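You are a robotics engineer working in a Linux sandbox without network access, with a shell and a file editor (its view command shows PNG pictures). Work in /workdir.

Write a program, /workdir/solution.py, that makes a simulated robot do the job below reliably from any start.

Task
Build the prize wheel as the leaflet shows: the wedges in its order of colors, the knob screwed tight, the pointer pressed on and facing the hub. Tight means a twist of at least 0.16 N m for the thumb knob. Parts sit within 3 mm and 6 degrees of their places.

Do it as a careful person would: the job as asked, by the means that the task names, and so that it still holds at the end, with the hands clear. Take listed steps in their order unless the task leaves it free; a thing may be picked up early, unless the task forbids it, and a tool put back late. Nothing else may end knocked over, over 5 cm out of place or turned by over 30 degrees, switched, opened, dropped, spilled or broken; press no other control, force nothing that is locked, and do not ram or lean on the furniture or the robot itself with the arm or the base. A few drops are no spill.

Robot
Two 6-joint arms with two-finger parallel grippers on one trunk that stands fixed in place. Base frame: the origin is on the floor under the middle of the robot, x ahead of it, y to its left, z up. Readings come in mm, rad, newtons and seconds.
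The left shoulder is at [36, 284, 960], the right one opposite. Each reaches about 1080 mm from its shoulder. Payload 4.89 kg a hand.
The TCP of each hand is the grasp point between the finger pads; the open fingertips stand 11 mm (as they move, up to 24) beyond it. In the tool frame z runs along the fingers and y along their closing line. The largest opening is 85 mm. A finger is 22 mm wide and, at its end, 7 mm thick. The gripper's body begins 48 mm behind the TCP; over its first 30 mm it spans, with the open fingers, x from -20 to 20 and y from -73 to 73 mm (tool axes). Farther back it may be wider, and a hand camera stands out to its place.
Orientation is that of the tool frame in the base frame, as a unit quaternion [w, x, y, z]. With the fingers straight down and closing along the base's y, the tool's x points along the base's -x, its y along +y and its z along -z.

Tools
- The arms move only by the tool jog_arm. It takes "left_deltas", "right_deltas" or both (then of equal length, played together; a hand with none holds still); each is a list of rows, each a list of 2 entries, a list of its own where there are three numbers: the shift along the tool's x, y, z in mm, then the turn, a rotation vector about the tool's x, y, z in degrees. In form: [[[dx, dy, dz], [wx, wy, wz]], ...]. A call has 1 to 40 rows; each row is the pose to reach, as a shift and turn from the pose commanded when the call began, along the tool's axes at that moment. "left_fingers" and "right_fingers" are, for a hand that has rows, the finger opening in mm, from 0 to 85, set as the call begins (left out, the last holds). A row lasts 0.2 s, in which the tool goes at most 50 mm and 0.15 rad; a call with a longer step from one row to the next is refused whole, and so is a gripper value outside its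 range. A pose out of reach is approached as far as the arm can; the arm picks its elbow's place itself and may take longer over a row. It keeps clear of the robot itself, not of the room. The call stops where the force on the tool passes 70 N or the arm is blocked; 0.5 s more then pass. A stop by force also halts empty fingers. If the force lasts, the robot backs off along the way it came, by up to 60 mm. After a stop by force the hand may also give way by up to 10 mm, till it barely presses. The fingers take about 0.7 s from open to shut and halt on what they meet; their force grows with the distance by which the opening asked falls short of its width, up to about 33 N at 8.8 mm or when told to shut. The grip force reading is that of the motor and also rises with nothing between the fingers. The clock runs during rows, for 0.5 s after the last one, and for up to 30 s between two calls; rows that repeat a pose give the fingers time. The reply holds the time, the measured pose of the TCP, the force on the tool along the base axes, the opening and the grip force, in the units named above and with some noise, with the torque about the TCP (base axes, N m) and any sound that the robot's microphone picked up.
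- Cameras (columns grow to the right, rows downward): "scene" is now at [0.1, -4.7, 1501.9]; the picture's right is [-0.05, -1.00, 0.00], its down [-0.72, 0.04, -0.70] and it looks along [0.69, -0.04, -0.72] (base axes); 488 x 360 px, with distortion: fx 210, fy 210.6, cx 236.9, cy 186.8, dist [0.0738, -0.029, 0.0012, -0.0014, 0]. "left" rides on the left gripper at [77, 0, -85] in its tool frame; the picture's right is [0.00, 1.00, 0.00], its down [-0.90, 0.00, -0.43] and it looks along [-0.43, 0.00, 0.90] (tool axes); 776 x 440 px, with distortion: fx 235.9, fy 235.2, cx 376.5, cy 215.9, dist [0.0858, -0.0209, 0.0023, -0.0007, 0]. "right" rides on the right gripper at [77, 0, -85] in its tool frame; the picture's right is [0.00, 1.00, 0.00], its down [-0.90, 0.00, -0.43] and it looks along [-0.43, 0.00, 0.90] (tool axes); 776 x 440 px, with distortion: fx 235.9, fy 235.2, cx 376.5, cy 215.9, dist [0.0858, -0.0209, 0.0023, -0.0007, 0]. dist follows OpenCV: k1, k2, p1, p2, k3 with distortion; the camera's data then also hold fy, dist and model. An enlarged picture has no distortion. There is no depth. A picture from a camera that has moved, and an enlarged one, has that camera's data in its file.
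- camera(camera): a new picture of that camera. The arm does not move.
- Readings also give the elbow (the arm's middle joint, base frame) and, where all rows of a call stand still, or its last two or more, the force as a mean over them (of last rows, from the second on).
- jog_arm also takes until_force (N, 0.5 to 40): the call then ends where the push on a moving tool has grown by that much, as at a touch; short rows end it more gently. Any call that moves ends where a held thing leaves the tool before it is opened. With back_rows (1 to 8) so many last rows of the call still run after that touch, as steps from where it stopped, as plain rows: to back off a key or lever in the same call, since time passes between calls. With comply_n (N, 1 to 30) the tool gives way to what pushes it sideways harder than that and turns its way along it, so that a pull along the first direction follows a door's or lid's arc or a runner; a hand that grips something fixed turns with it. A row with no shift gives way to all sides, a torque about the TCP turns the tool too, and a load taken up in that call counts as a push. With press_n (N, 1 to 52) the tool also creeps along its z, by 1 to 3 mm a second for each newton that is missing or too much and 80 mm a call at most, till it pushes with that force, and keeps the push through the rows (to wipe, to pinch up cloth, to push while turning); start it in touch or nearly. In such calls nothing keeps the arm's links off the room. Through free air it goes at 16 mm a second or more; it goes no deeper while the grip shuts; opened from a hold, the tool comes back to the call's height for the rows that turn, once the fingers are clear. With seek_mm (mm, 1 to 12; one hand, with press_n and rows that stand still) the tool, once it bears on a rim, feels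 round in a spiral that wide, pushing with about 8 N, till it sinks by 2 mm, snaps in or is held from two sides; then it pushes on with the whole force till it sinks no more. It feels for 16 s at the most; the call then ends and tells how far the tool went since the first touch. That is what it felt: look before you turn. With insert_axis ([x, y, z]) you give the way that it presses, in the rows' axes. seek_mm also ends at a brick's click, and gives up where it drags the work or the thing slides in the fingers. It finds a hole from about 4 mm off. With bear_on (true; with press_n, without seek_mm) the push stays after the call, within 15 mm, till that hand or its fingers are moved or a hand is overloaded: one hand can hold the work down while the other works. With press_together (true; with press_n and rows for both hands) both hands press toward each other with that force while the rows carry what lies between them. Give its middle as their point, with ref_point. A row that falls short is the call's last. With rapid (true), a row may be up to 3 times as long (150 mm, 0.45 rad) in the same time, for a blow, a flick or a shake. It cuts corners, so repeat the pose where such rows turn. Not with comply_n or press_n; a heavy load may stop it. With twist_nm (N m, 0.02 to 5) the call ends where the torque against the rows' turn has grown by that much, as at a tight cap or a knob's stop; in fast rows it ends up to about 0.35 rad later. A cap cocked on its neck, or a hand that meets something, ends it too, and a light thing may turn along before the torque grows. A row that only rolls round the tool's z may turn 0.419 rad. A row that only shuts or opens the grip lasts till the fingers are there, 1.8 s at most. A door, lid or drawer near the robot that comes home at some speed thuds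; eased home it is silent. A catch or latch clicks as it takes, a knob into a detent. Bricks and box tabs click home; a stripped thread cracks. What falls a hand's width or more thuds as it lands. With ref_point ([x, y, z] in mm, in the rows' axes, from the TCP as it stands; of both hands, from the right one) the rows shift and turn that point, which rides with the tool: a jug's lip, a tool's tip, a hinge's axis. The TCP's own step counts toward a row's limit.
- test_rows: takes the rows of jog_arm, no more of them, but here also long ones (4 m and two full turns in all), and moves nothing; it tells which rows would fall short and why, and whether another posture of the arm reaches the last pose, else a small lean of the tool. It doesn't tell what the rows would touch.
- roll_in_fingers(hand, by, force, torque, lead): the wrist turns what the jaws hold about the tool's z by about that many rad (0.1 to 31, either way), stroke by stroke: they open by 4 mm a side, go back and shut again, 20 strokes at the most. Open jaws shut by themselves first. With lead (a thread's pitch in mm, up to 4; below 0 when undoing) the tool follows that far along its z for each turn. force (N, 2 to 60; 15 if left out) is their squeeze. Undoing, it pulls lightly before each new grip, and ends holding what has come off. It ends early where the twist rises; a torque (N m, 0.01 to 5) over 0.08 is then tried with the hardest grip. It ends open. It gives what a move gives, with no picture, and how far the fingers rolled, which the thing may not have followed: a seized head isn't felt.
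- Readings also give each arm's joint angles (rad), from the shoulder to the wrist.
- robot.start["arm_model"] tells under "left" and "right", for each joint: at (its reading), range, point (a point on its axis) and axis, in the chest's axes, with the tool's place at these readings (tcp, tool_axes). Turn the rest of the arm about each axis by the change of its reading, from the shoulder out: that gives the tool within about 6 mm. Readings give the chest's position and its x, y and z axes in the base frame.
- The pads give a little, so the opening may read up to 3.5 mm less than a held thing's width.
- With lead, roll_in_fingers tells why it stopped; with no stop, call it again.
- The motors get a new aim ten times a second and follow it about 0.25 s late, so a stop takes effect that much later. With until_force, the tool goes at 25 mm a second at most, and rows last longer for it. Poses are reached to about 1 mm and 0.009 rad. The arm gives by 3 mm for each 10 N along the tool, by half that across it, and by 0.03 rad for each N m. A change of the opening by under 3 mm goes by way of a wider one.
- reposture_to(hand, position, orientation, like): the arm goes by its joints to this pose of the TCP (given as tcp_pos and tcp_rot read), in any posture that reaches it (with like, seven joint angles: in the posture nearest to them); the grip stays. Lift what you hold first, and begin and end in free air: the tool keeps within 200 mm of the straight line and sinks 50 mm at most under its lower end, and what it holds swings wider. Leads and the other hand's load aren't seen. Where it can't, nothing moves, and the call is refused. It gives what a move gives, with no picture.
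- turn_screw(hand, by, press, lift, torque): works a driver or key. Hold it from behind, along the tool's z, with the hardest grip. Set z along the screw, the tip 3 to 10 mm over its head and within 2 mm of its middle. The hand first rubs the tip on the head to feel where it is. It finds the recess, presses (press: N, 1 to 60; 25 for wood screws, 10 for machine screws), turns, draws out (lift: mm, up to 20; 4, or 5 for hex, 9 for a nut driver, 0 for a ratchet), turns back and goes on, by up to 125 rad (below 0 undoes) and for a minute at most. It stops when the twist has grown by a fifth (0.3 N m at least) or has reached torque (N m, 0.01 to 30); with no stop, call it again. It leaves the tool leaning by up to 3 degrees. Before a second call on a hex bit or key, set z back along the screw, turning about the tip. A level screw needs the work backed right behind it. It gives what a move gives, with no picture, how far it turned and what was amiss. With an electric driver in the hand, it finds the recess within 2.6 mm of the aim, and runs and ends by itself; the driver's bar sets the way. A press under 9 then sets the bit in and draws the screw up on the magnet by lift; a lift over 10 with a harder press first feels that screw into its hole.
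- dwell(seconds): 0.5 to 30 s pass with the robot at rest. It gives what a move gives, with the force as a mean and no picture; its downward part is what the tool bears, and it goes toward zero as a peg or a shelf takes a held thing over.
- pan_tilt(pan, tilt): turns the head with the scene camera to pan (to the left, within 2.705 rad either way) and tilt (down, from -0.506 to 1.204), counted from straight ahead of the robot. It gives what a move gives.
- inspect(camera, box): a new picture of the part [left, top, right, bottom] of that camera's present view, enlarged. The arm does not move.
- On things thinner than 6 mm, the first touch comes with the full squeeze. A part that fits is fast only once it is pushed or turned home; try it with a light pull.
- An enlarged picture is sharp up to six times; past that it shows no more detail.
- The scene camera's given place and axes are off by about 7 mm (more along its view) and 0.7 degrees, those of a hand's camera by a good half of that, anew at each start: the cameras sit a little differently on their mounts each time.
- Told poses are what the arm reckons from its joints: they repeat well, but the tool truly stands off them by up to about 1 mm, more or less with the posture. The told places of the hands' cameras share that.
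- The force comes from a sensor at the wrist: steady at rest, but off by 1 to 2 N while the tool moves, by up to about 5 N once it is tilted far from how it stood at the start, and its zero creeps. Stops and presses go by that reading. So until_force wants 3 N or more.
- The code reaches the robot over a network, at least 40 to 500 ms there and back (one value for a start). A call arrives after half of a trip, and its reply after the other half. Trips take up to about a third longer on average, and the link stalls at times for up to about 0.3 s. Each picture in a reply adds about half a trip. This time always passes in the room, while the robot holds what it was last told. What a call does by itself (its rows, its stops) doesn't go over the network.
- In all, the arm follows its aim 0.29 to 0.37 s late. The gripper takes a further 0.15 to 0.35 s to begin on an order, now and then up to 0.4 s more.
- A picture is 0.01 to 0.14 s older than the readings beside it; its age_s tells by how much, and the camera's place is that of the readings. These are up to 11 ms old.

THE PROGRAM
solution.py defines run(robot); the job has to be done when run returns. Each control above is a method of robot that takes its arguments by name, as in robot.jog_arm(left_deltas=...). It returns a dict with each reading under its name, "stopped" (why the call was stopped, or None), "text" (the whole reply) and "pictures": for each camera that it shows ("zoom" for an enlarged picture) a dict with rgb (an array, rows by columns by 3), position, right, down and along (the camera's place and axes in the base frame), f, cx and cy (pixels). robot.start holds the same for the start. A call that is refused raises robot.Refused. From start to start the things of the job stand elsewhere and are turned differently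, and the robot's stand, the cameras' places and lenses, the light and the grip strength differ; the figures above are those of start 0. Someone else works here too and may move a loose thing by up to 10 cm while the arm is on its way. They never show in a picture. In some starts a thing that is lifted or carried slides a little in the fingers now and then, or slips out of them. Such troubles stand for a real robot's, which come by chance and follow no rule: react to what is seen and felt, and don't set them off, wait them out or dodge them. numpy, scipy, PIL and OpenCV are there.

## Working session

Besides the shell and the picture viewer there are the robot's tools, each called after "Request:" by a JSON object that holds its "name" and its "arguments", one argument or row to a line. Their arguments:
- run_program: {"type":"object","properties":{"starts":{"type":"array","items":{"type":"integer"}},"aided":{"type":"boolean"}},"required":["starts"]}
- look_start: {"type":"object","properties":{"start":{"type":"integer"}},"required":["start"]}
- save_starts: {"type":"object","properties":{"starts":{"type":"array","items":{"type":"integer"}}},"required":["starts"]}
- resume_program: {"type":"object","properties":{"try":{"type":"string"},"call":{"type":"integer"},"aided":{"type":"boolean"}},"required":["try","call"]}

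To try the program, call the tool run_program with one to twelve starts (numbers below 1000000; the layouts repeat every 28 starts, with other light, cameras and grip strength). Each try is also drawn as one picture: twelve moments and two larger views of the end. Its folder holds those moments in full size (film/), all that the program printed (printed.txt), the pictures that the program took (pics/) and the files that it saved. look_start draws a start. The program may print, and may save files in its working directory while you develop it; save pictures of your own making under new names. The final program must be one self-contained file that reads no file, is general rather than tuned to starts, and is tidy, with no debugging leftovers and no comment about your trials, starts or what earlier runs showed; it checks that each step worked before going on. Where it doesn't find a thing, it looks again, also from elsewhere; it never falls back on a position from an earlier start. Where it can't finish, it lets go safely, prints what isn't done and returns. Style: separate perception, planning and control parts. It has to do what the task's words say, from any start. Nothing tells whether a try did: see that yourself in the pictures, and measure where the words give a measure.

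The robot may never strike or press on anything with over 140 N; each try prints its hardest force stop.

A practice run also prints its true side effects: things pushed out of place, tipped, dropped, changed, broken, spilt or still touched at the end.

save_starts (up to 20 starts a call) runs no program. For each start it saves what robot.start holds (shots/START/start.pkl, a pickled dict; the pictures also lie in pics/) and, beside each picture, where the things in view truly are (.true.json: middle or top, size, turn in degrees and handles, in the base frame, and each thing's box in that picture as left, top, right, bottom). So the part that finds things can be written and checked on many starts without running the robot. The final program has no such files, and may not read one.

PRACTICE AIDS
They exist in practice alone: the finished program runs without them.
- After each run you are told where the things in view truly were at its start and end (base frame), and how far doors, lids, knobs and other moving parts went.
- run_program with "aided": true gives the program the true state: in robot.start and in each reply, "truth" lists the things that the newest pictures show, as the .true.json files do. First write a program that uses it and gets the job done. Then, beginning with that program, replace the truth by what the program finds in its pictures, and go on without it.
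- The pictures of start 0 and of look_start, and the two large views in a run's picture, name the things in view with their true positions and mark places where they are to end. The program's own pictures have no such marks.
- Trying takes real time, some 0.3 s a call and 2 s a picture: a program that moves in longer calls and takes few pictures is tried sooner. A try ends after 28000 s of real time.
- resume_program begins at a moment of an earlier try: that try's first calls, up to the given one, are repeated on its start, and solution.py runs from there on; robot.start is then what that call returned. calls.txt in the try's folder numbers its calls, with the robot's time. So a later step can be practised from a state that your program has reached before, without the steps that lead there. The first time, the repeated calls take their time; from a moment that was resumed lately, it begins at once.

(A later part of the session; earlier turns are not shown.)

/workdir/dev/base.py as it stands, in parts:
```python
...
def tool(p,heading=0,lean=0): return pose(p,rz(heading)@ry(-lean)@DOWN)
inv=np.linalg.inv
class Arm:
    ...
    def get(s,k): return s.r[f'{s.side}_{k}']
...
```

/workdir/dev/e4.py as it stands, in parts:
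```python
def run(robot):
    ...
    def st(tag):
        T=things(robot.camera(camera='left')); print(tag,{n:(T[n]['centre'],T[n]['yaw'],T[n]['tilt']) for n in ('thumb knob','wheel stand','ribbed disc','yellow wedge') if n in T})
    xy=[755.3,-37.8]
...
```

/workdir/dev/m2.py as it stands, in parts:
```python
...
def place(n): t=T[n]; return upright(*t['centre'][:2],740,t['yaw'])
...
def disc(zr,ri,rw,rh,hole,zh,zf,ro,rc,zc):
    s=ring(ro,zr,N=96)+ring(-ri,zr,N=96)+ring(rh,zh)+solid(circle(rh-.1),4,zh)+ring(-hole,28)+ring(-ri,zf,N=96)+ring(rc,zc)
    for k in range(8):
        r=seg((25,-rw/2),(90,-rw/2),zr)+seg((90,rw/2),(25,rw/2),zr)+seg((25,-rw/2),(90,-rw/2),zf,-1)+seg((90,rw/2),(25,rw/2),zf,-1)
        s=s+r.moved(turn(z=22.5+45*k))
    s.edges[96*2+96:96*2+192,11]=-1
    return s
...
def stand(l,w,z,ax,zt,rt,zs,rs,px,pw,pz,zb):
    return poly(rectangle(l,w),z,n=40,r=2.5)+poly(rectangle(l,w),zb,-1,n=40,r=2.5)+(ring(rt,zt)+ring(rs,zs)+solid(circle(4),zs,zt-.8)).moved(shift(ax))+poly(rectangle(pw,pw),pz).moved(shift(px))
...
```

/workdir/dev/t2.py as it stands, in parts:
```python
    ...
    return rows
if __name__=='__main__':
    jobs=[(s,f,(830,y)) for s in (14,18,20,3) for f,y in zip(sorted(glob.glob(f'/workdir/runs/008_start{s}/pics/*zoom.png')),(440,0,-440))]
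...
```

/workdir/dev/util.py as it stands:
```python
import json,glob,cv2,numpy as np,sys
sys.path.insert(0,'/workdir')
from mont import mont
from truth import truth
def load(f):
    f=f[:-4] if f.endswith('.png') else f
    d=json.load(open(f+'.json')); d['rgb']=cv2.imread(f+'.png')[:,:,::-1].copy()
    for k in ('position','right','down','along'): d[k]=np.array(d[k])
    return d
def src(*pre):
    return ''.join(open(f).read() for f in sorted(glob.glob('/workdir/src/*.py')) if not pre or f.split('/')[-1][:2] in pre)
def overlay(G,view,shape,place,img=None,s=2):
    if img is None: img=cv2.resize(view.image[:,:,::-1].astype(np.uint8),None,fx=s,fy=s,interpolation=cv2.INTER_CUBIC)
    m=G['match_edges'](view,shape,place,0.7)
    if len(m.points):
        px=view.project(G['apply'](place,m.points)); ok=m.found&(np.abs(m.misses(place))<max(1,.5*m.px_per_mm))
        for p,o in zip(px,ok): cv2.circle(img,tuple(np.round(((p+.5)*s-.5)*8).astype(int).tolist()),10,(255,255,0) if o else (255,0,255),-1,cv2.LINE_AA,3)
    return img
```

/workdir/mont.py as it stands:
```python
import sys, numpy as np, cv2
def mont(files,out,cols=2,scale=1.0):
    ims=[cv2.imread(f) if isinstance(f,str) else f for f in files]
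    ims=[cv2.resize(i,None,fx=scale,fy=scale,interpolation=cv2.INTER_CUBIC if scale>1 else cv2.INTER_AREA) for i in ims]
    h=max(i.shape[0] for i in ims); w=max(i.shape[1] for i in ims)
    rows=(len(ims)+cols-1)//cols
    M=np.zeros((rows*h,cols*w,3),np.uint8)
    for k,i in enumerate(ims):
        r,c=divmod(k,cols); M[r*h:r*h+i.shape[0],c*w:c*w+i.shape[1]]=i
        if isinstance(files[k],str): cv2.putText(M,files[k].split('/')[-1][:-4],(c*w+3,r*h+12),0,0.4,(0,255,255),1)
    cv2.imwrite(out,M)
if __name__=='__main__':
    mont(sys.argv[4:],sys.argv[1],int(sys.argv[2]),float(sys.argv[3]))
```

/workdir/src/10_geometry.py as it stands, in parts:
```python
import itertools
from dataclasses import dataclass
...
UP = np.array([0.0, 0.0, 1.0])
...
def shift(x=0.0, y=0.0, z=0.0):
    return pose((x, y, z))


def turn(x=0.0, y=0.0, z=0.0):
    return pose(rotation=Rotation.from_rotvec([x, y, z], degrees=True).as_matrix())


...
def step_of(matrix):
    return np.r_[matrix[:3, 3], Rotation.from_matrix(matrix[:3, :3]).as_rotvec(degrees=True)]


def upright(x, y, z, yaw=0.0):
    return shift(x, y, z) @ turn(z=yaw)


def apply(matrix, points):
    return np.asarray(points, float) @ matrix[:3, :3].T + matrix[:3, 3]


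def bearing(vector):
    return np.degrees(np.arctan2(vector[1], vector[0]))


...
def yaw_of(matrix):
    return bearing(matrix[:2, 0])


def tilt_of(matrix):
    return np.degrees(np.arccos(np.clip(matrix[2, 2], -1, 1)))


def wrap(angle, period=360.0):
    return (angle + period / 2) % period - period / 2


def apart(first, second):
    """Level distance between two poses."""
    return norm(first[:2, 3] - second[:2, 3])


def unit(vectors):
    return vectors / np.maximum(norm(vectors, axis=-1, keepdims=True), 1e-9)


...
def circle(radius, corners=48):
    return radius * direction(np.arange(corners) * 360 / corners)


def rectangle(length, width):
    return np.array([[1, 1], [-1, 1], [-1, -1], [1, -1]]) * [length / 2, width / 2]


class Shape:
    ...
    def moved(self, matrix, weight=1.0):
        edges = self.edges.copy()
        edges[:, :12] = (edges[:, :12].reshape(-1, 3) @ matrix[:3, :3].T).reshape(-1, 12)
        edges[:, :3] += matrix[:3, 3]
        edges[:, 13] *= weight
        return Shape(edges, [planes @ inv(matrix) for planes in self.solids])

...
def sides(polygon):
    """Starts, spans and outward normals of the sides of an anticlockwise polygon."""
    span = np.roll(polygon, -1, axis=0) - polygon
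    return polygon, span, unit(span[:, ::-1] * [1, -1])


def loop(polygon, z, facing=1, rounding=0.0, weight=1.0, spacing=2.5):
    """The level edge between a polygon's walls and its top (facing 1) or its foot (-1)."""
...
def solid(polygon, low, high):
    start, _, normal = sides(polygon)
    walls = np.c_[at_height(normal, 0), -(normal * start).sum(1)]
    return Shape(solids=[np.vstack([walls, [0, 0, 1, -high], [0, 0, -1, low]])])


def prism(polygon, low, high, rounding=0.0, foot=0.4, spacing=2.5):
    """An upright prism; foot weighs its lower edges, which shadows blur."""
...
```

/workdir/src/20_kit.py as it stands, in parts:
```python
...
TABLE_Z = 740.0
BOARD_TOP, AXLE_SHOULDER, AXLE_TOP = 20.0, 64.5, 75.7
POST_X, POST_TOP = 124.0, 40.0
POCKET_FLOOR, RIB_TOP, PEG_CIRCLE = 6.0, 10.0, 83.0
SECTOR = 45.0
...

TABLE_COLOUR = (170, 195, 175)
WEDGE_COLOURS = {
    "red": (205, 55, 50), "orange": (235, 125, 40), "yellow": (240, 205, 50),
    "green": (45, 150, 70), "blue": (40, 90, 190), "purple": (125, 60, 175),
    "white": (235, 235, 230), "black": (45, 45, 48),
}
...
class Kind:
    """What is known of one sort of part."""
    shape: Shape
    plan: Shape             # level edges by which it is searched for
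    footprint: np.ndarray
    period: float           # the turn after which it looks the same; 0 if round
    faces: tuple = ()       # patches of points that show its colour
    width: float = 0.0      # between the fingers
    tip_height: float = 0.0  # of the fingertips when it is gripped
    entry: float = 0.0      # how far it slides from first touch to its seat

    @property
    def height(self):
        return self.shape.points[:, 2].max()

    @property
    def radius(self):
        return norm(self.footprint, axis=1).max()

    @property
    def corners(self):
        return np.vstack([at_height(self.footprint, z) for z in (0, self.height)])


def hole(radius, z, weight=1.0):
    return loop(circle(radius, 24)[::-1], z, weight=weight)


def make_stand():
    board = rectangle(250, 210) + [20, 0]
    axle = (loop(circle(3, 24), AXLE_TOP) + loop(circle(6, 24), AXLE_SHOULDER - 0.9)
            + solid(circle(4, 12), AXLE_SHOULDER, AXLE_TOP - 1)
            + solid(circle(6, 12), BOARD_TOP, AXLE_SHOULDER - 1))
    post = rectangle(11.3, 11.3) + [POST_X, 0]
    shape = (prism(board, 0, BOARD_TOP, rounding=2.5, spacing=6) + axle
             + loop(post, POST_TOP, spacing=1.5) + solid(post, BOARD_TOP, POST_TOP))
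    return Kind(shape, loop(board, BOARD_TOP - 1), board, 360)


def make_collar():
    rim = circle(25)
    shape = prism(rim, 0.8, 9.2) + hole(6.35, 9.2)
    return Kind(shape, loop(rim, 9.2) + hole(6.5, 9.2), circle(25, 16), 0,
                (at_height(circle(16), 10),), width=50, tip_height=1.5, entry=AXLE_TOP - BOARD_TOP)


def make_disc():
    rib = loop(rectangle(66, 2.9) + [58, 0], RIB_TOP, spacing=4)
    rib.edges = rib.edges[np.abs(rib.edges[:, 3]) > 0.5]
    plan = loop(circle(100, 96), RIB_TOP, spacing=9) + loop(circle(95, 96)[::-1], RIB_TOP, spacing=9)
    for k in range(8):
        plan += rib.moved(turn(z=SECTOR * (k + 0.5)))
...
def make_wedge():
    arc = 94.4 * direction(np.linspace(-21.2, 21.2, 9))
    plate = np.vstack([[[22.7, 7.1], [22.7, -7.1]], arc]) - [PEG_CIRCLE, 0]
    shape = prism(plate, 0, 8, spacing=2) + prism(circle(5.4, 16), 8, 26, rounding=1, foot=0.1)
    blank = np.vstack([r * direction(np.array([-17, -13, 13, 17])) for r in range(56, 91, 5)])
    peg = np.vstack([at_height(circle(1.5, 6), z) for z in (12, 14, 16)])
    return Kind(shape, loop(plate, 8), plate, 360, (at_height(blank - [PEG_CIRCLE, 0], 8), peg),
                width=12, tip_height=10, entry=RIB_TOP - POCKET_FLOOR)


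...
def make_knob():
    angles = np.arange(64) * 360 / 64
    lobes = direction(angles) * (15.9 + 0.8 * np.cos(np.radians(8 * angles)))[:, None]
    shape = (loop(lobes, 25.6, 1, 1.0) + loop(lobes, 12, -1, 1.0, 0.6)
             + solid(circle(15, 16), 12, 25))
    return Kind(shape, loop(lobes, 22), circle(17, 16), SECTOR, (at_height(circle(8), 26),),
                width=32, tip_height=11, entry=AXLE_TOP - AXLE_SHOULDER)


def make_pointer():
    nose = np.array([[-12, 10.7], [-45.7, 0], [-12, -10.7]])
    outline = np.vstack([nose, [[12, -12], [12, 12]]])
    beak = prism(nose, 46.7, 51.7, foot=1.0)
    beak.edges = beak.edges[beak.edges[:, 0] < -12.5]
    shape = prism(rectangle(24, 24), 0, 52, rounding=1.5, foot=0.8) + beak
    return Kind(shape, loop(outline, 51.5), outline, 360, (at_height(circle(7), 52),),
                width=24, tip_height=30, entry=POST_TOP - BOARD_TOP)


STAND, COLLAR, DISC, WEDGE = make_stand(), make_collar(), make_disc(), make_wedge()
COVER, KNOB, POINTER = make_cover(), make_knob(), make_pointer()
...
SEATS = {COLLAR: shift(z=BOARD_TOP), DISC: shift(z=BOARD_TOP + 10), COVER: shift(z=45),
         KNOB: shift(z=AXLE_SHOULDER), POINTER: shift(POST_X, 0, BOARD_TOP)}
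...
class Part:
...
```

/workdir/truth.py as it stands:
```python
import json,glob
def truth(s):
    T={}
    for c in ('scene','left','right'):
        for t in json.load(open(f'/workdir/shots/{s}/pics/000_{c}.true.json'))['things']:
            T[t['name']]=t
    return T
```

```bash
cd /workdir && python3 - <<'E'
import re
p='src/20_kit.py'; s=open(p).read()
s=s.replace("prism(circle(5.4, 16), 8, 26, rounding=1, foot=0.1)","prism(circle(6, 16), 8, 26, rounding=1, foot=0.1)")
s=s.replace('''    entry: float = 0.0      # how far it slides from first touch to its seat
''','''    entry: float = 0.0      # how far it slides from first touch to its seat
    grips: tuple = tuple(range(-180, 180, 15))  # headings at which it can be gripped
''')
s=s.replace("width=32, tip_height=11, entry=AXLE_TOP - AXLE_SHOULDER)","width=32, tip_height=11, entry=AXLE_TOP - AXLE_SHOULDER,\n                grips=tuple(SECTOR * np.arange(-3.5, 4)))")
s=s.replace("width=24, tip_height=30, entry=POST_TOP - BOARD_TOP)","width=24, tip_height=30, entry=POST_TOP - BOARD_TOP, grips=(0, 180))")
s=s.replace('''STAND, COLLAR, DISC, WEDGE =''','''def make_leaflet():
    sheet = rectangle(*SHEET_SIZE)
    shape = (loop(sheet, 0, spacing=10) + solid(sheet, -60, 0)).moved(SHEET)
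    return Kind(shape, shape, rectangle(170, SHEET_SIZE[0]) + [85, 0], 360)


LEAFLET = make_leaflet()
STAND, COLLAR, DISC, WEDGE =''')
s=s.replace('''TABLE_COLOUR =''','''# The middle of the leaflet's face, from the middle of its foot: x to the right, y up the page.
SHEET_SIZE = (420, 298)
SHEET = turn(z=-90) @ turn(x=60) @ shift(y=SHEET_SIZE[1] / 2)

TABLE_COLOUR =''')
s=s.rstrip()+'''

    @property
    def corners(self):
        return apply(self.place, self.kind.corners)

    @property
    def solids(self):
        into_part = inv(self.place)
        return [planes @ into_part for planes in self.kind.shape.solids]


class Bench:
    """What is known of the things on the table. A place of None is an unknown place."""

    def __init__(self):
        self.leaflet, self.stand = Part("leaflet", LEAFLET), Part("stand", STAND)
        self.collar, self.disc = Part("collar", COLLAR, (240, 238, 222)), Part("disc", DISC)
        self.wedges = [Part(f"{name} wedge", WEDGE, paint) for name, paint in WEDGE_COLOURS.items()]
        self.cover = Part("hub cover", COVER, (185, 130, 20))
        self.knob = Part("knob", KNOB, (40, 40, 40))
        self.pointer = Part("pointer", POINTER, (225, 50, 40))
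        self.pockets = {}   # the bearing of each wedge's pocket on the disc
        self.area = None    # the polygon of table on which the kit was laid out

    @property
    def parts(self):
        """The parts in the order of the leaflet's steps."""
        return [self.collar, self.disc, *self.wedges, self.cover, self.knob, self.pointer]

    @property
    def loose(self):
        return [part for part in self.parts if not part.fitted]

    @property
    def assembly(self):
        return [self.stand] + [part for part in self.parts if part.fitted]

    def things(self, but=None):
        return [thing for thing in (self.leaflet, self.stand, *self.parts)
                if thing.place is not None and thing is not but]

    def seat(self, part):
        if part.kind is WEDGE:
            return self.disc.place @ turn(z=self.pockets[part]) @ shift(PEG_CIRCLE, 0, POCKET_FLOOR)
        return self.stand.place @ SEATS[part.kind]

    def move_stand(self, place):
        change = place @ inv(self.stand.place)
        for thing in self.assembly:
            thing.place = change @ thing.place

    def move_wheel(self, place):
        self.move_stand(shift(*(place - self.disc.place)[:2, 3]) @ self.stand.place)
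        self.disc.place = upright(*self.disc.place[:3, 3], yaw_of(place))
        for wedge in self.wedges:
            if wedge.fitted:
                wedge.place = self.seat(wedge)


'''
open(p,'w').write(s)
p='src/10_geometry.py'; s=open(p).read()
s=s.replace('''def apart(first, second):''','''def raised(matrix, height):
    return shift(z=height) @ matrix


def apart(first, second):''')
open(p,'w').write(s)
E
cat > src/60_plan.py <<'E'
# ======================================================================
# Planning
# ======================================================================

SIDES = {"left": 1, "right": -1}
ARM_BASE = np.array([60.0, 420.0, 960.0])
ARM_SPAN, WRIST_OFFSET, WRIST_LINK, HAND_LENGTH = 812.0, 134.0, 100.0, 242.0
ROLL_LIMIT = 172.0
CEILING = TABLE_Z + 140     # an arm must be able to lift its tool so high over any grasp
LEANS = (0, 5, 10, 15, 20, 25, 30, 35, 40, 45, 50, -5, -10, -15, -20, -25)


class Setback(Exception):
    """A step did not work out."""


def base_of(side):
    return ARM_BASE * [1, SIDES[side], 1]


def tool_pose(position, heading=0.0, lean=0.0):
    """Fingers down with the camera behind them, then tipped so that they point ahead by lean."""
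    return shift(*position) @ turn(z=heading) @ turn(y=180 - lean)


def rest_pose(side):
    return tool_pose([380, 380 * SIDES[side], 1170])


def fingertip(gap):
    """How far the fingertips stand beyond the TCP at this opening."""
    return np.sqrt(57.15 ** 2 - (gap / 2 - 5.4) ** 2) - 32.85


def posture(side, tools):
    """For tool poses: the stretch that the arm has to spare, and the angle of its last joint."""
    along = tools[..., :3, 2]
    wrist = tools[..., :3, 3] - HAND_LENGTH * along - base_of(side)
    swing = np.arcsin(WRIST_OFFSET / np.maximum(norm(wrist[..., :2], axis=-1), WRIST_OFFSET))
    pan = np.arctan2(wrist[..., 1], wrist[..., 0]) + SIDES[side] * swing
    across = np.stack([-np.sin(pan), np.cos(pan), np.zeros_like(pan)], axis=-1)
    link = unit(np.cross(along, across))
    stretch = norm(wrist - WRIST_LINK * link + SIDES[side] * WRIST_OFFSET * across, axis=-1)
    ahead = -tools[..., :3, 0]
    roll = np.arctan2((np.cross(link, ahead) * along).sum(-1), (link * ahead).sum(-1))
    return ARM_SPAN - stretch, np.degrees(roll)


def within_reach(side, tools, margin=0.0):
    spare, roll = posture(side, tools)
    return (spare > margin) & (np.abs(roll) < ROLL_LIMIT - margin)


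def hand_balls(gap):
    """Balls (x, y, z, radius) in the tool frame that cover a hand opened by this much."""
    tip = fingertip(gap)
    finger = [[x, gap / 2 + 4, tip - back, 4] for x in (-7, 0, 7) for back in (4, 10)]
    finger += [[x, gap / 2 + 8, tip - back, 8] for x in (-4, 4) for back in (20, 30)]
    finger += [[0, gap / 2 + 16, tip - 46, 15], [0, gap / 2 + 16, tip - 64, 19], [0, 45, -68, 22]]
    body = [[0, 0, -100, 42], [0, 0, -150, 48], [0, 0, -230, 65],
            [50, 0, -112, 26], [84, 0, -100, 34]]
    return np.vstack([finger, np.multiply(finger, [1, -1, 1, 1]), body])


def keeps_clear(tools, balls, things, margin):
    """For tool poses: whether the balls miss all the things, with a margin to their sides."""
    centres = np.einsum("nij,kj->nki", tools[:, :3, :3], balls[:, :3]) + tools[:, None, :3, 3]
    radii = np.broadcast_to(balls[:, 3], centres.shape[:2])
    touch = np.zeros(radii.shape, bool)
    for thing in things:
        corners, extra = thing.corners, (radii + margin)[..., None]
        near = ((centres > corners.min(0) - extra) & (centres < corners.max(0) + extra)).all(-1)
        for planes in thing.solids:
            walls = margin * (np.abs(planes[:, 2]) < 0.9)
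            outside = (centres[near] @ planes[:, :3].T + planes[:, 3] - walls).max(1)
            touch[near] |= outside < radii[near]
    return ~touch.any(1)


def opening_for(kind):
    return kind.width + 16


@functools.cache
def grasps_of(kind):
    """Tool poses in the part's frame, by lean and heading."""
    def grasp(lean, heading):
        angle = np.radians(lean)
        pad_height = kind.tip_height + 10 * np.cos(angle) + 11 * abs(np.sin(angle))
        return tool_pose([0, 0, pad_height], heading, lean) @ shift(z=10 - fingertip(kind.width))

    return np.array([[grasp(lean, heading) for heading in kind.grips] for lean in LEANS])


def grasp_costs(bench, part, place):
    """How awkward each grasp of the part at this place is, by arm, lean and heading."""
    tools = place @ grasps_of(part.kind)
    lifted = tools.copy()
    lifted[..., 2, 3] = CEILING
    costs = []
    for side, outward in SIDES.items():
        spare, roll = posture(side, lifted)
        wrist_y = tools[..., 1, 3] - HAND_LENGTH * tools[..., 1, 2]
        overhang = outward * wrist_y - (outward * np.r_[bench.area[:, 1], place[1, 3]]).max()
        cost = np.abs(roll) / 60 + np.maximum(25 - spare, 0) / 5 + np.maximum(overhang, 0)
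        able = within_reach(side, tools, 5) & within_reach(side, lifted, 5)
        costs.append(np.where(able, cost, np.inf))
    costs = np.array(costs)
    able = np.isfinite(costs).any(0)
    balls = np.vstack([hand_balls(part.kind.width), hand_balls(opening_for(part.kind))])
    for margin, penalty in ((14, 4), (7, 12), (2, np.inf)):
        clear = keeps_clear(tools[able], balls, bench.things(but=part), margin)
        costs[:, able] += np.where(clear, 0, penalty)
    return costs + np.abs(LEANS)[:, None] / 2


@dataclass
class Move:
    """One arm carries a part to a goal in one grasp."""
    side: str
    grasp: np.ndarray
    goal: np.ndarray
    cost: float


def best_move(kind, pick_costs, goal, goal_costs):
    """The cheapest grasp that serves at both ends; the goal may turn by the part's symmetry."""
    grips = np.array(kind.grips)
    twist = grips - grips[:, None]
    alike = np.abs(wrap(twist, kind.period or 1)) < 0.1
    hidden = np.abs(grips)[:, None] / 25 * (kind is WEDGE)
    total = np.where(alike, pick_costs[..., None] + goal_costs[..., None, :] + hidden, np.inf)
    arm, lean, pick, put = np.unravel_index(total.argmin(), total.shape)
    return Move(list(SIDES)[arm], grasps_of(kind)[lean, pick], goal @ turn(z=twist[pick, put]),
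                total.min())


def free_spots(bench, part):
    """Points on the table where the part has room whichever way it is turned."""
    def depth(point, polygon):
        return cv2.pointPolygonTest(cv2.convexHull(np.float32(polygon)), point, True)

    outlines = [thing.corners[:, :2] for thing in bench.things(but=part)]
    room = max(part.kind.radius + 12, opening_for(part.kind) / 2 + 25)
    grid = itertools.product(*(np.arange(axis.min(), axis.max(), 15.0) for axis in bench.area.T))
    return np.array([point for point in grid if depth(point, bench.area) > part.kind.radius / 2
                     and all(depth(point, outline) < -room for outline in outlines)]).reshape(-1, 2)


def stopovers(bench, part, towards, count):
    """Poses for setting the part down, on the spots nearest to a point."""
    spots = free_spots(bench, part)
    for _ in range(count):
        if len(spots):
            spot = spots[norm(spots - towards, axis=1).argmin()]
            spots = spots[norm(spots - spot, axis=1) > 70]
            yield from (upright(*spot, TABLE_Z, yaw) for yaw in np.arange(0, part.kind.period or 1, 30))


def plan_move(bench, part):
    """The move to the part's seat or, where no grasp does for that, to a stopover."""
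    seat = bench.seat(part)
    pick_costs, seat_costs = (grasp_costs(bench, part, place) for place in (part.place, seat))
    move = best_move(part.kind, pick_costs, seat, seat_costs)
    best_cost = move.cost - 60
    if best_cost > 0:
        handy = [bench.area[:, 0].min(), part.place[1, 3] / 3]
        for stop in stopovers(bench, part, handy, 6):
            stop_costs = grasp_costs(bench, part, stop)
            first = best_move(part.kind, pick_costs, stop, stop_costs)
            cost = first.cost + best_move(part.kind, stop_costs, seat, seat_costs).cost
            if cost < best_cost:
                move, best_cost = first, cost
    if not np.isfinite(best_cost):
        raise Setback("no grasp gets it to its seat")
    return move


def glide(side, start, end):
    """Tool poses from start to end, one for each row; the hand turns the way its wrist allows."""
    def coordinates(tool):
        axis = np.cross(-UP, tool[:3, 2])
        tip = unit(axis) * np.degrees(np.arctan2(norm(axis), -tool[2, 2]))
        heading = bearing(-(turn(*-tip) @ tool)[:2, 0])
        roll = posture(side, tool)[1]
        return np.r_[tool[:3, 3], tip, wrap(heading + roll) - roll]

    first = coordinates(start)
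    change = coordinates(end) - first
    rows = max(norm(change[:3]) / 45, 1.1 * norm(change[3:]) / 8, 0.1)
    pace = np.r_[0.5, np.ones(int(np.ceil(rows)) - 1), 0.5]
    return [shift(*at[:3]) @ turn(*at[3:6]) @ tool_pose([0, 0, 0], at[6])
            for at in first + np.outer(np.cumsum(pace) / pace.sum(), change)]


def plan_route(side, start, end, balls, things):
    """Tool poses that rise, cross over the things and sink to the end."""
    def lifted(tool, z):
        return raised(tool, max(z - tool[2, 3], 0))

    lowest = min(start[2, 3], end[2, 3])
    for margin, retreat, z in itertools.product(
            (25, 10, 2), (0, 60, 150, 300), np.arange(lowest, max(lowest, CEILING) + 60, 8)):
        up, over = lifted(start, z), lifted(end, z)
        crossing = glide(side, up, over)
        if retreat:
            middle = crossing[(len(crossing) - 1) // 2]
            middle = shift(*retreat * unit((base_of(side) - middle[:3, 3])[:2])) @ middle
            crossing = glide(side, up, middle) + glide(side, middle, over)
        tools = np.array([up, *crossing])
        sagging = raised(np.vstack([tools, (tools[1:] + tools[:-1]) / 2]), -min(margin, 8))
        if within_reach(side, tools[1:]).all() and keeps_clear(sagging, balls, things, margin).all():
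            rise = glide(side, start, up) + [up] if z > start[2, 3] + 1 else []
            sink = [over] + glide(side, over, end) if z > end[2, 3] + 1 else []
            return rise + crossing + sink + [end]
    raise Setback("there is no clear way for the hand")


E
sed -i 's/^import itertools/import functools\nimport itertools/' src/10_geometry.py
cat > dev/p1.py <<'E'
from util import *
import time,pickle
exec(src('10','20','60'))
np.set_printoptions(precision=1,suppress=True,linewidth=160)
OFF={'stand':-20,'wedge':24.5,'pointer':17}
def tplace(t): return upright(*t['centre'][:2],740,t['yaw'])@shift(OFF.get(t['name'].split()[1],0))
def tbench(s):
    T=truth(s); b=Bench()
    for p in [b.stand]+b.parts:
        p.place=tplace([t for n,t in T.items() if p.name in n][0])
    c=T['wheel stand']['centre']; b.leaflet.place=upright(c[0]+190,c[1],740,0)
    b.area=np.vstack([p.corners[:,:2] for p in [b.stand]+b.parts])
    o='yellow blue white red orange black green purple'.split()
    b.wedges.sort(key=lambda w:o.index(w.name.split()[0])); b.pockets={w:135-45*k for k,w in enumerate(b.wedges)}
    return b
if __name__=='__main__':
  for s in map(int,sys.argv[1:]) if sys.argv[1:] else range(28):
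    b=tbench(s); t0=time.time(); out=[]; at={k:rest_pose(k) for k in SIDES}; rows=0; worst=0
    for p in b.parts:
        txt=p.name[:3]
        try:
          for k in range(3):
            m=plan_move(b,p); seat=b.seat(p); final=apart(m.goal,seat)<1
            txt+=' %s%d'%(m.side[0].upper(),round(180-tilt_of(m.grasp)))
            r=plan_route(m.side,at[m.side],raised(p.place@m.grasp,p.kind.height-p.kind.tip_height+25),hand_balls(opening_for(p.kind)),b.things())
            balls=np.vstack([hand_balls(p.kind.width),np.c_[apply(inv(m.grasp),p.kind.corners),np.full(len(p.kind.corners),2)]])
            r2=plan_route(m.side,raised(p.place@m.grasp,15),raised(m.goal@m.grasp,max(p.kind.entry+14,38) if final else 25),balls,b.things(but=p))
            for q in (r,r2):
                for a,c in zip(q,q[1:]): worst=max(worst,norm(step_of(inv(a)@c)[3:]))
            rows+=len(r)+len(r2); at={k:rest_pose(k) for k in SIDES}; at[m.side]=raised(r2[-1],10)
            p.place=seat if final else m.goal
            if final: p.fitted=True; break
        except Setback as e: txt+=' FAIL '+str(e); p.place=b.seat(p); p.fitted=True
        if txt[3:]!=(' R0' if p.kind is WEDGE else ' L0'): out.append(txt)
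    print(s,'%.0fs'%(time.time()-t0),rows,'%.1f'%worst,' | '.join(out))
E
cd dev && python3 p1.py
```

```text
0 2s 481 7.2 col R0 | poi R0
1 5s 464 7.3 col R0 | yel L0 | blu R5 | ora L0 | pur FAIL no grasp gets it to its seat
2 5s 487 7.3 blu R20 | gre R20 | pur FAIL no grasp gets it to its seat | poi L20
3 3s 578 7.3 col R0 | dis L15 | yel R20 | blu R15 R20 | whi R10 | pur R10 | hub R0 | kno L15 | poi R0
4 1s 518 7.3 yel R10 | blu R10 | gre R5 | pur R5
5 1s 469 7.3 col R0 | blu R5 | whi L0 | hub R0 | kno R0 | poi L10
6 9s 607 7.1 blu R30 L0 | whi L0 | red R20 L0 | ora L10 | bla L15 | gre R10 L15 | pur L5
7 4s 485 7.3 col R0 | dis L5 | yel R20 | blu FAIL no grasp gets it to its seat | whi R10 | gre R5 | pur R10 | hub R0 | kno L5 | poi R20
8 1s 589 7.2 yel R35 | blu R30 | whi L15 | red R5 | gre R10 | pur R20 | poi L20
9 3s 553 7.3 col L5 | dis L5 | yel R0 R45 | blu R40 | whi L20 | red R10 | ora R30 | bla R5 | gre R25 | pur R30 | hub L5 | kno L5 | poi L0 R15
10 9s 616 7.3 yel R30 | blu R30 L20 | whi R15 | ora R10 | gre R5 | pur R20 | poi L0 R0
11 10s 608 7.2 col L5 | dis L10 | yel R30 | blu R5 R15 | whi L0 | red R10 | ora R20 | bla R40 | gre R15 L15 | pur R30 L25 | hub L10 | kno L5
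12 2s 481 7.3 col R0 | yel R5 | blu R5 | hub R0 | kno R0 | poi R10
13 2s 484 7.3 yel R5 | blu R5 | poi R10
14 5s 569 7.2 yel R35 | blu L15 | whi L15 | red R5 | gre R5 L0 | pur L20 | poi L20
15 2s 564 7.3 yel R30 | blu R25 | whi L0 | gre R15 | pur L5
16 8s 623 7.2 col L10 | blu R25 R0 | bla R5 | gre R0 L5 | pur R10
17 1s 489 7.2 col R5 | dis L25 | yel R15 | bla R15 | gre R25 | pur R25 | hub R5 | kno L25
18 1s 455 7.3 yel R5 | blu R20 | whi L0 | red R25 | ora R15 | gre R20 | poi L20
19 5s 459 7.2 yel L15 | blu R45 | whi L0 | bla L0 | pur R10
20 1s 528 7.2 col L20 | dis L20 | blu R5 | red R5 | ora R15 | bla R15 | gre R5 | hub R5 | kno L20 | poi L10
21 1s 508 7.3 col R0 | yel R10 | blu R10 | poi L15
22 1s 425 7.2 yel L5 | blu L20 | whi L0 | red L0 | ora R5 | bla R10 | gre R20 | pur L25
23 4s 538 7.2 yel L10 | blu R35 | whi L5 | red R5 | bla R5 | gre R25 L0 | pur L15
24 4s 531 7.3 yel L35 | blu R45 | whi L5 | red R5 | bla R5 | gre R20 L0 | pur L20
25 1s 479 7.2 blu R5 | whi L5 | red R5 | gre L0 | pur R5 | poi L25
26 2s 444 7.2 yel R20 | blu R20 | whi R5 | red R30 | ora R10 | gre R25 | pur R15 | poi L15
27 2s 490 7.3 dis L5 | yel R5 | blu R35 | whi L0 | red R25 | ora R10 | gre R20 | poi L0 L20
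```

```bash
cd /workdir && ls src dev && cd dev && cat > p2.py <<'E'
from p1 import *
for s,n in ((1,'purple'),(2,'purple'),(7,'blue')):
    b=tbench(s)
    for p in b.parts:
        if n in p.name: break
        p.place=b.seat(p); p.fitted=True
    print(s,p.place[:3,3],yaw_of(p.place),'stand',b.stand.place[:3,3],yaw_of(b.stand.place),'leaflet',b.leaflet.place[:3,3])
    for pl in (p.place,b.seat(p)): print(grasp_costs(b,p,pl).min(2))
E
python3 p2.py; cd ..; python3 mont.py /tmp/m.png 3 1.3 shots/{1,2,7}/pics/000_scene.png
```

```text
dev:
base.py
e1.py
e2.py
e2b.py
e3.py
e4.py
m0.py
m1.py
m2.py
m3.py
p1.py
rows.pkl
t1.py
t2.py
t3.py
t4.py
util.py

src:
10_geometry.py
20_kit.py
30_view.py
40_find.py
60_plan.py
1 [ 984.2 -136.2  740. ] 9.0 stand [745.  64. 740.] -89.99999999999999 leaflet [935.  44. 740.]
[[inf inf inf inf inf inf inf inf inf inf inf inf inf inf inf inf]
 [inf inf inf inf inf inf inf inf inf inf inf inf inf inf inf inf]]
[[ 0.1  2.6  5.1  7.6 10.1 12.6 15.1 17.6 20.1 22.6 25.1  2.6  5.1  7.6 10.1 12.5]
 [ 1.8  2.5  5.   7.5 10.  12.5 15.  17.5 20.3 22.7 25.5  4.2  6.7  8.9 11.4 13.9]]
2 [ 981.5 -192.9  740. ] -103.0 stand [765.1 -77.3 740. ] -5.0 leaflet [975. -79. 740.]
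[[inf inf inf inf inf inf inf inf inf inf inf inf inf inf inf inf]
 [inf inf inf inf inf inf inf inf inf inf inf inf inf inf inf inf]]
[[ 0.1  2.6  5.1  7.6 10.1 12.6 15.1 17.6 20.1 22.6 25.1  2.6  5.1  7.6 10.3 13. ]
 [ 0.1  2.6  5.1  7.6 10.1 12.6 15.1 17.6 20.1 22.6 25.1  2.6  5.1  7.6 10.1 12.6]]
7 [1060.2 -263.3  740. ] 68.00000000000001 stand [862.3 -27.  740. ] -88.0 leaflet [1053.  -47.  740.]
[[inf inf inf inf inf inf inf inf inf inf inf inf inf inf inf inf]
 [inf inf inf inf inf inf inf inf inf inf inf inf inf inf inf inf]]
[[ inf  inf  inf  inf 14.1 12.7 15.1 17.6 20.1 22.6 29.9  inf  inf  inf  inf 15.9]
 [ inf  inf  inf  inf 10.  12.5 15.  17.5 20.  22.7 42.1  inf  inf  inf 12.7 15. ]]
```

View /tmp/m.png

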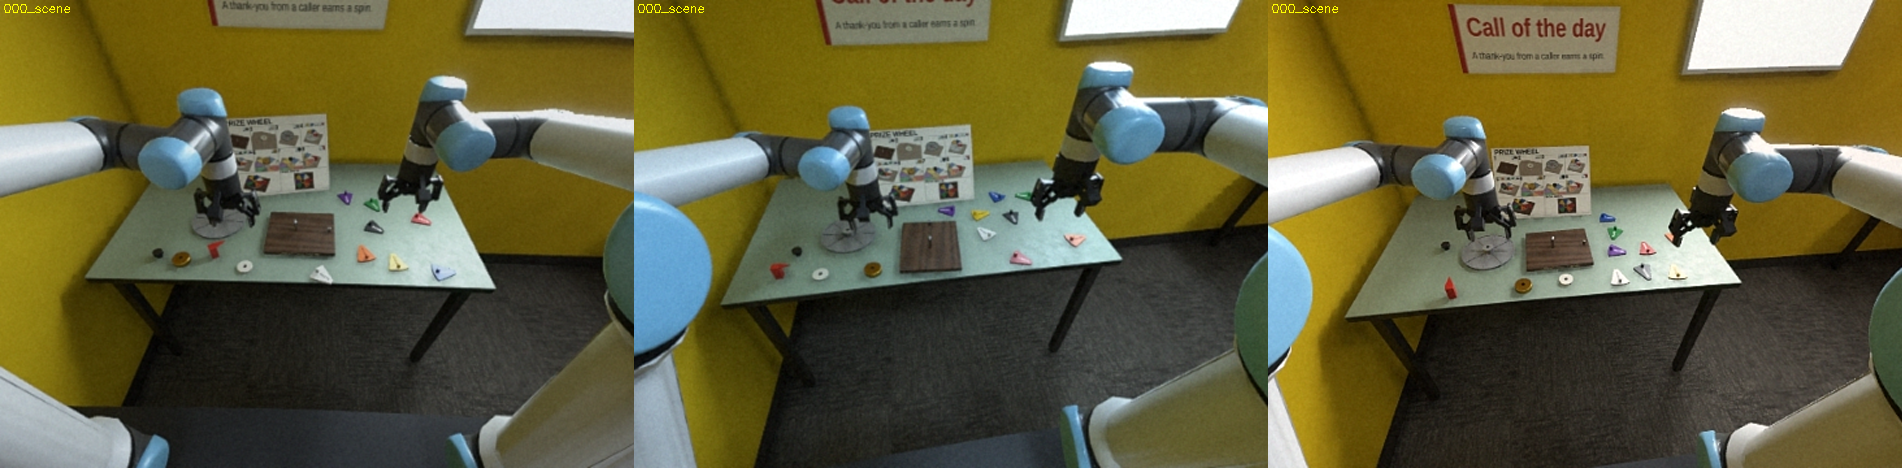

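```bash
cd /workdir/dev && cat > c1.py <<'E'
from t1 import *
rows=[r for r in pickle.load(open('rows.pkl','rb')) if r['k']=='wedge' and r['ok'] and r['sup']>.7 and r['vis']==1]
print(len(rows))
names=list(WEDGE_COLOURS)
def miss(c,paint,gains,glare,g):
    gain,haze=np.meshgrid(np.linspace(*gains,14),np.linspace(0,glare,14))
    looks=((gain.reshape(-1,1)*paint)**g+haze.reshape(-1,1)**g)**(1/g)
    return norm(np.minimum(looks,255)-np.minimum(c,255),axis=1).min()
for g,gl,gp in ((1,150,25),(1.5,180,50),(2.2,200,70)):
  for w in (1,2):
    marg=[];own=[]
    for r in rows:
        c=[x/r['ring']*TABLE_COLOUR for x in r['col']]
        m=np.array([(miss(c[0],p,(.55,1.2),gl,g)+w*miss(c[1],p,(.35,1.1),gp,g))/(1+w) for p in WEDGE_COLOURS.values()]); i=names.index(r['n'].split()[0])
        o=m[i]; m[i]=1e9; marg.append((round(m.min()-o),round(o),names[i],names[m.argmin()],'z' if 'zoom' in r['f'] else 'w',np.round(c).astype(int).tolist())); own.append(o)
    marg.sort(); print(g,w,'own',np.percentile(own,[50,90,99,100]),'margin',np.percentile([m[0] for m in marg],[0,2,10,50])); print(*marg[:4],sep='\n')
E
python3 c1.py
```

```text
251
1 1 own [ 5.96 15.61 30.46 38.04] margin [-3.  5. 19. 35.]
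(-3, 20, 'purple', 'black', 'z', [[179, 178, 198], [40, 24, 55]])
(3, 25, 'yellow', 'orange', 'z', [[223, 221, 162], [102, 77, 3]])
(3, 34, 'orange', 'red', 'z', [[194, 186, 159], [104, 40, 10]])
(3, 38, 'yellow', 'black', 'z', [[178, 195, 171], [96, 87, 16]])
1 2 own [ 5.91 15.64 27.51 38.49] margin [ 2.  7. 19. 35.]
(2, 16, 'purple', 'black', 'z', [[179, 178, 198], [40, 24, 55]])
(4, 23, 'yellow', 'orange', 'z', [[223, 221, 162], [102, 77, 3]])
(4, 28, 'orange', 'red', 'z', [[194, 186, 159], [104, 40, 10]])
(5, 23, 'orange', 'red', 'w', [[209, 186, 157], [107, 44, 12]])
1.5 1 own [ 5.99 12.13 23.73 35.28] margin [ 1. 10. 17. 34.]
(1, 13, 'purple', 'blue', 'w', [[144, 140, 175], [52, 45, 85]])
(3, 22, 'orange', 'red', 'z', [[194, 186, 159], [104, 40, 10]])
(4, 21, 'orange', 'yellow', 'w', [[172, 178, 133], [105, 57, 23]])
(6, 12, 'purple', 'black', 'z', [[179, 178, 198], [40, 24, 55]])
1.5 2 own [ 5.76 13.66 25.9  38.59] margin [ 1. 10. 17. 33.]
(1, 13, 'purple', 'blue', 'w', [[144, 140, 175], [52, 45, 85]])
(4, 20, 'orange', 'red', 'z', [[194, 186, 159], [104, 40, 10]])
(8, 10, 'purple', 'black', 'z', [[179, 178, 198], [40, 24, 55]])
(8, 14, 'orange', 'red', 'w', [[209, 186, 157], [107, 44, 12]])
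2.2 1 own [ 6.   13.32 21.03 42.65] margin [-2.  6. 16. 32.]
(-2, 12, 'purple', 'blue', 'w', [[144, 140, 175], [52, 45, 85]])
(3, 16, 'orange', 'red', 'z', [[194, 186, 159], [104, 40, 10]])
(3, 17, 'orange', 'yellow', 'w', [[172, 178, 133], [105, 57, 23]])
(6, 9, 'black', 'green', 'w', [[121, 137, 127], [27, 33, 25]])
2.2 2 own [ 5.86 13.38 26.14 38.52] margin [-1.  9. 16. 31.]
(-1, 12, 'purple', 'blue', 'w', [[144, 140, 175], [52, 45, 85]])
(4, 16, 'orange', 'red', 'z', [[194, 186, 159], [104, 40, 10]])
(6, 9, 'red', 'orange', 'w', [[181, 98, 85], [91, 35, 26]])
(7, 14, 'orange', 'red', 'w', [[209, 186, 157], [107, 44, 12]])
```

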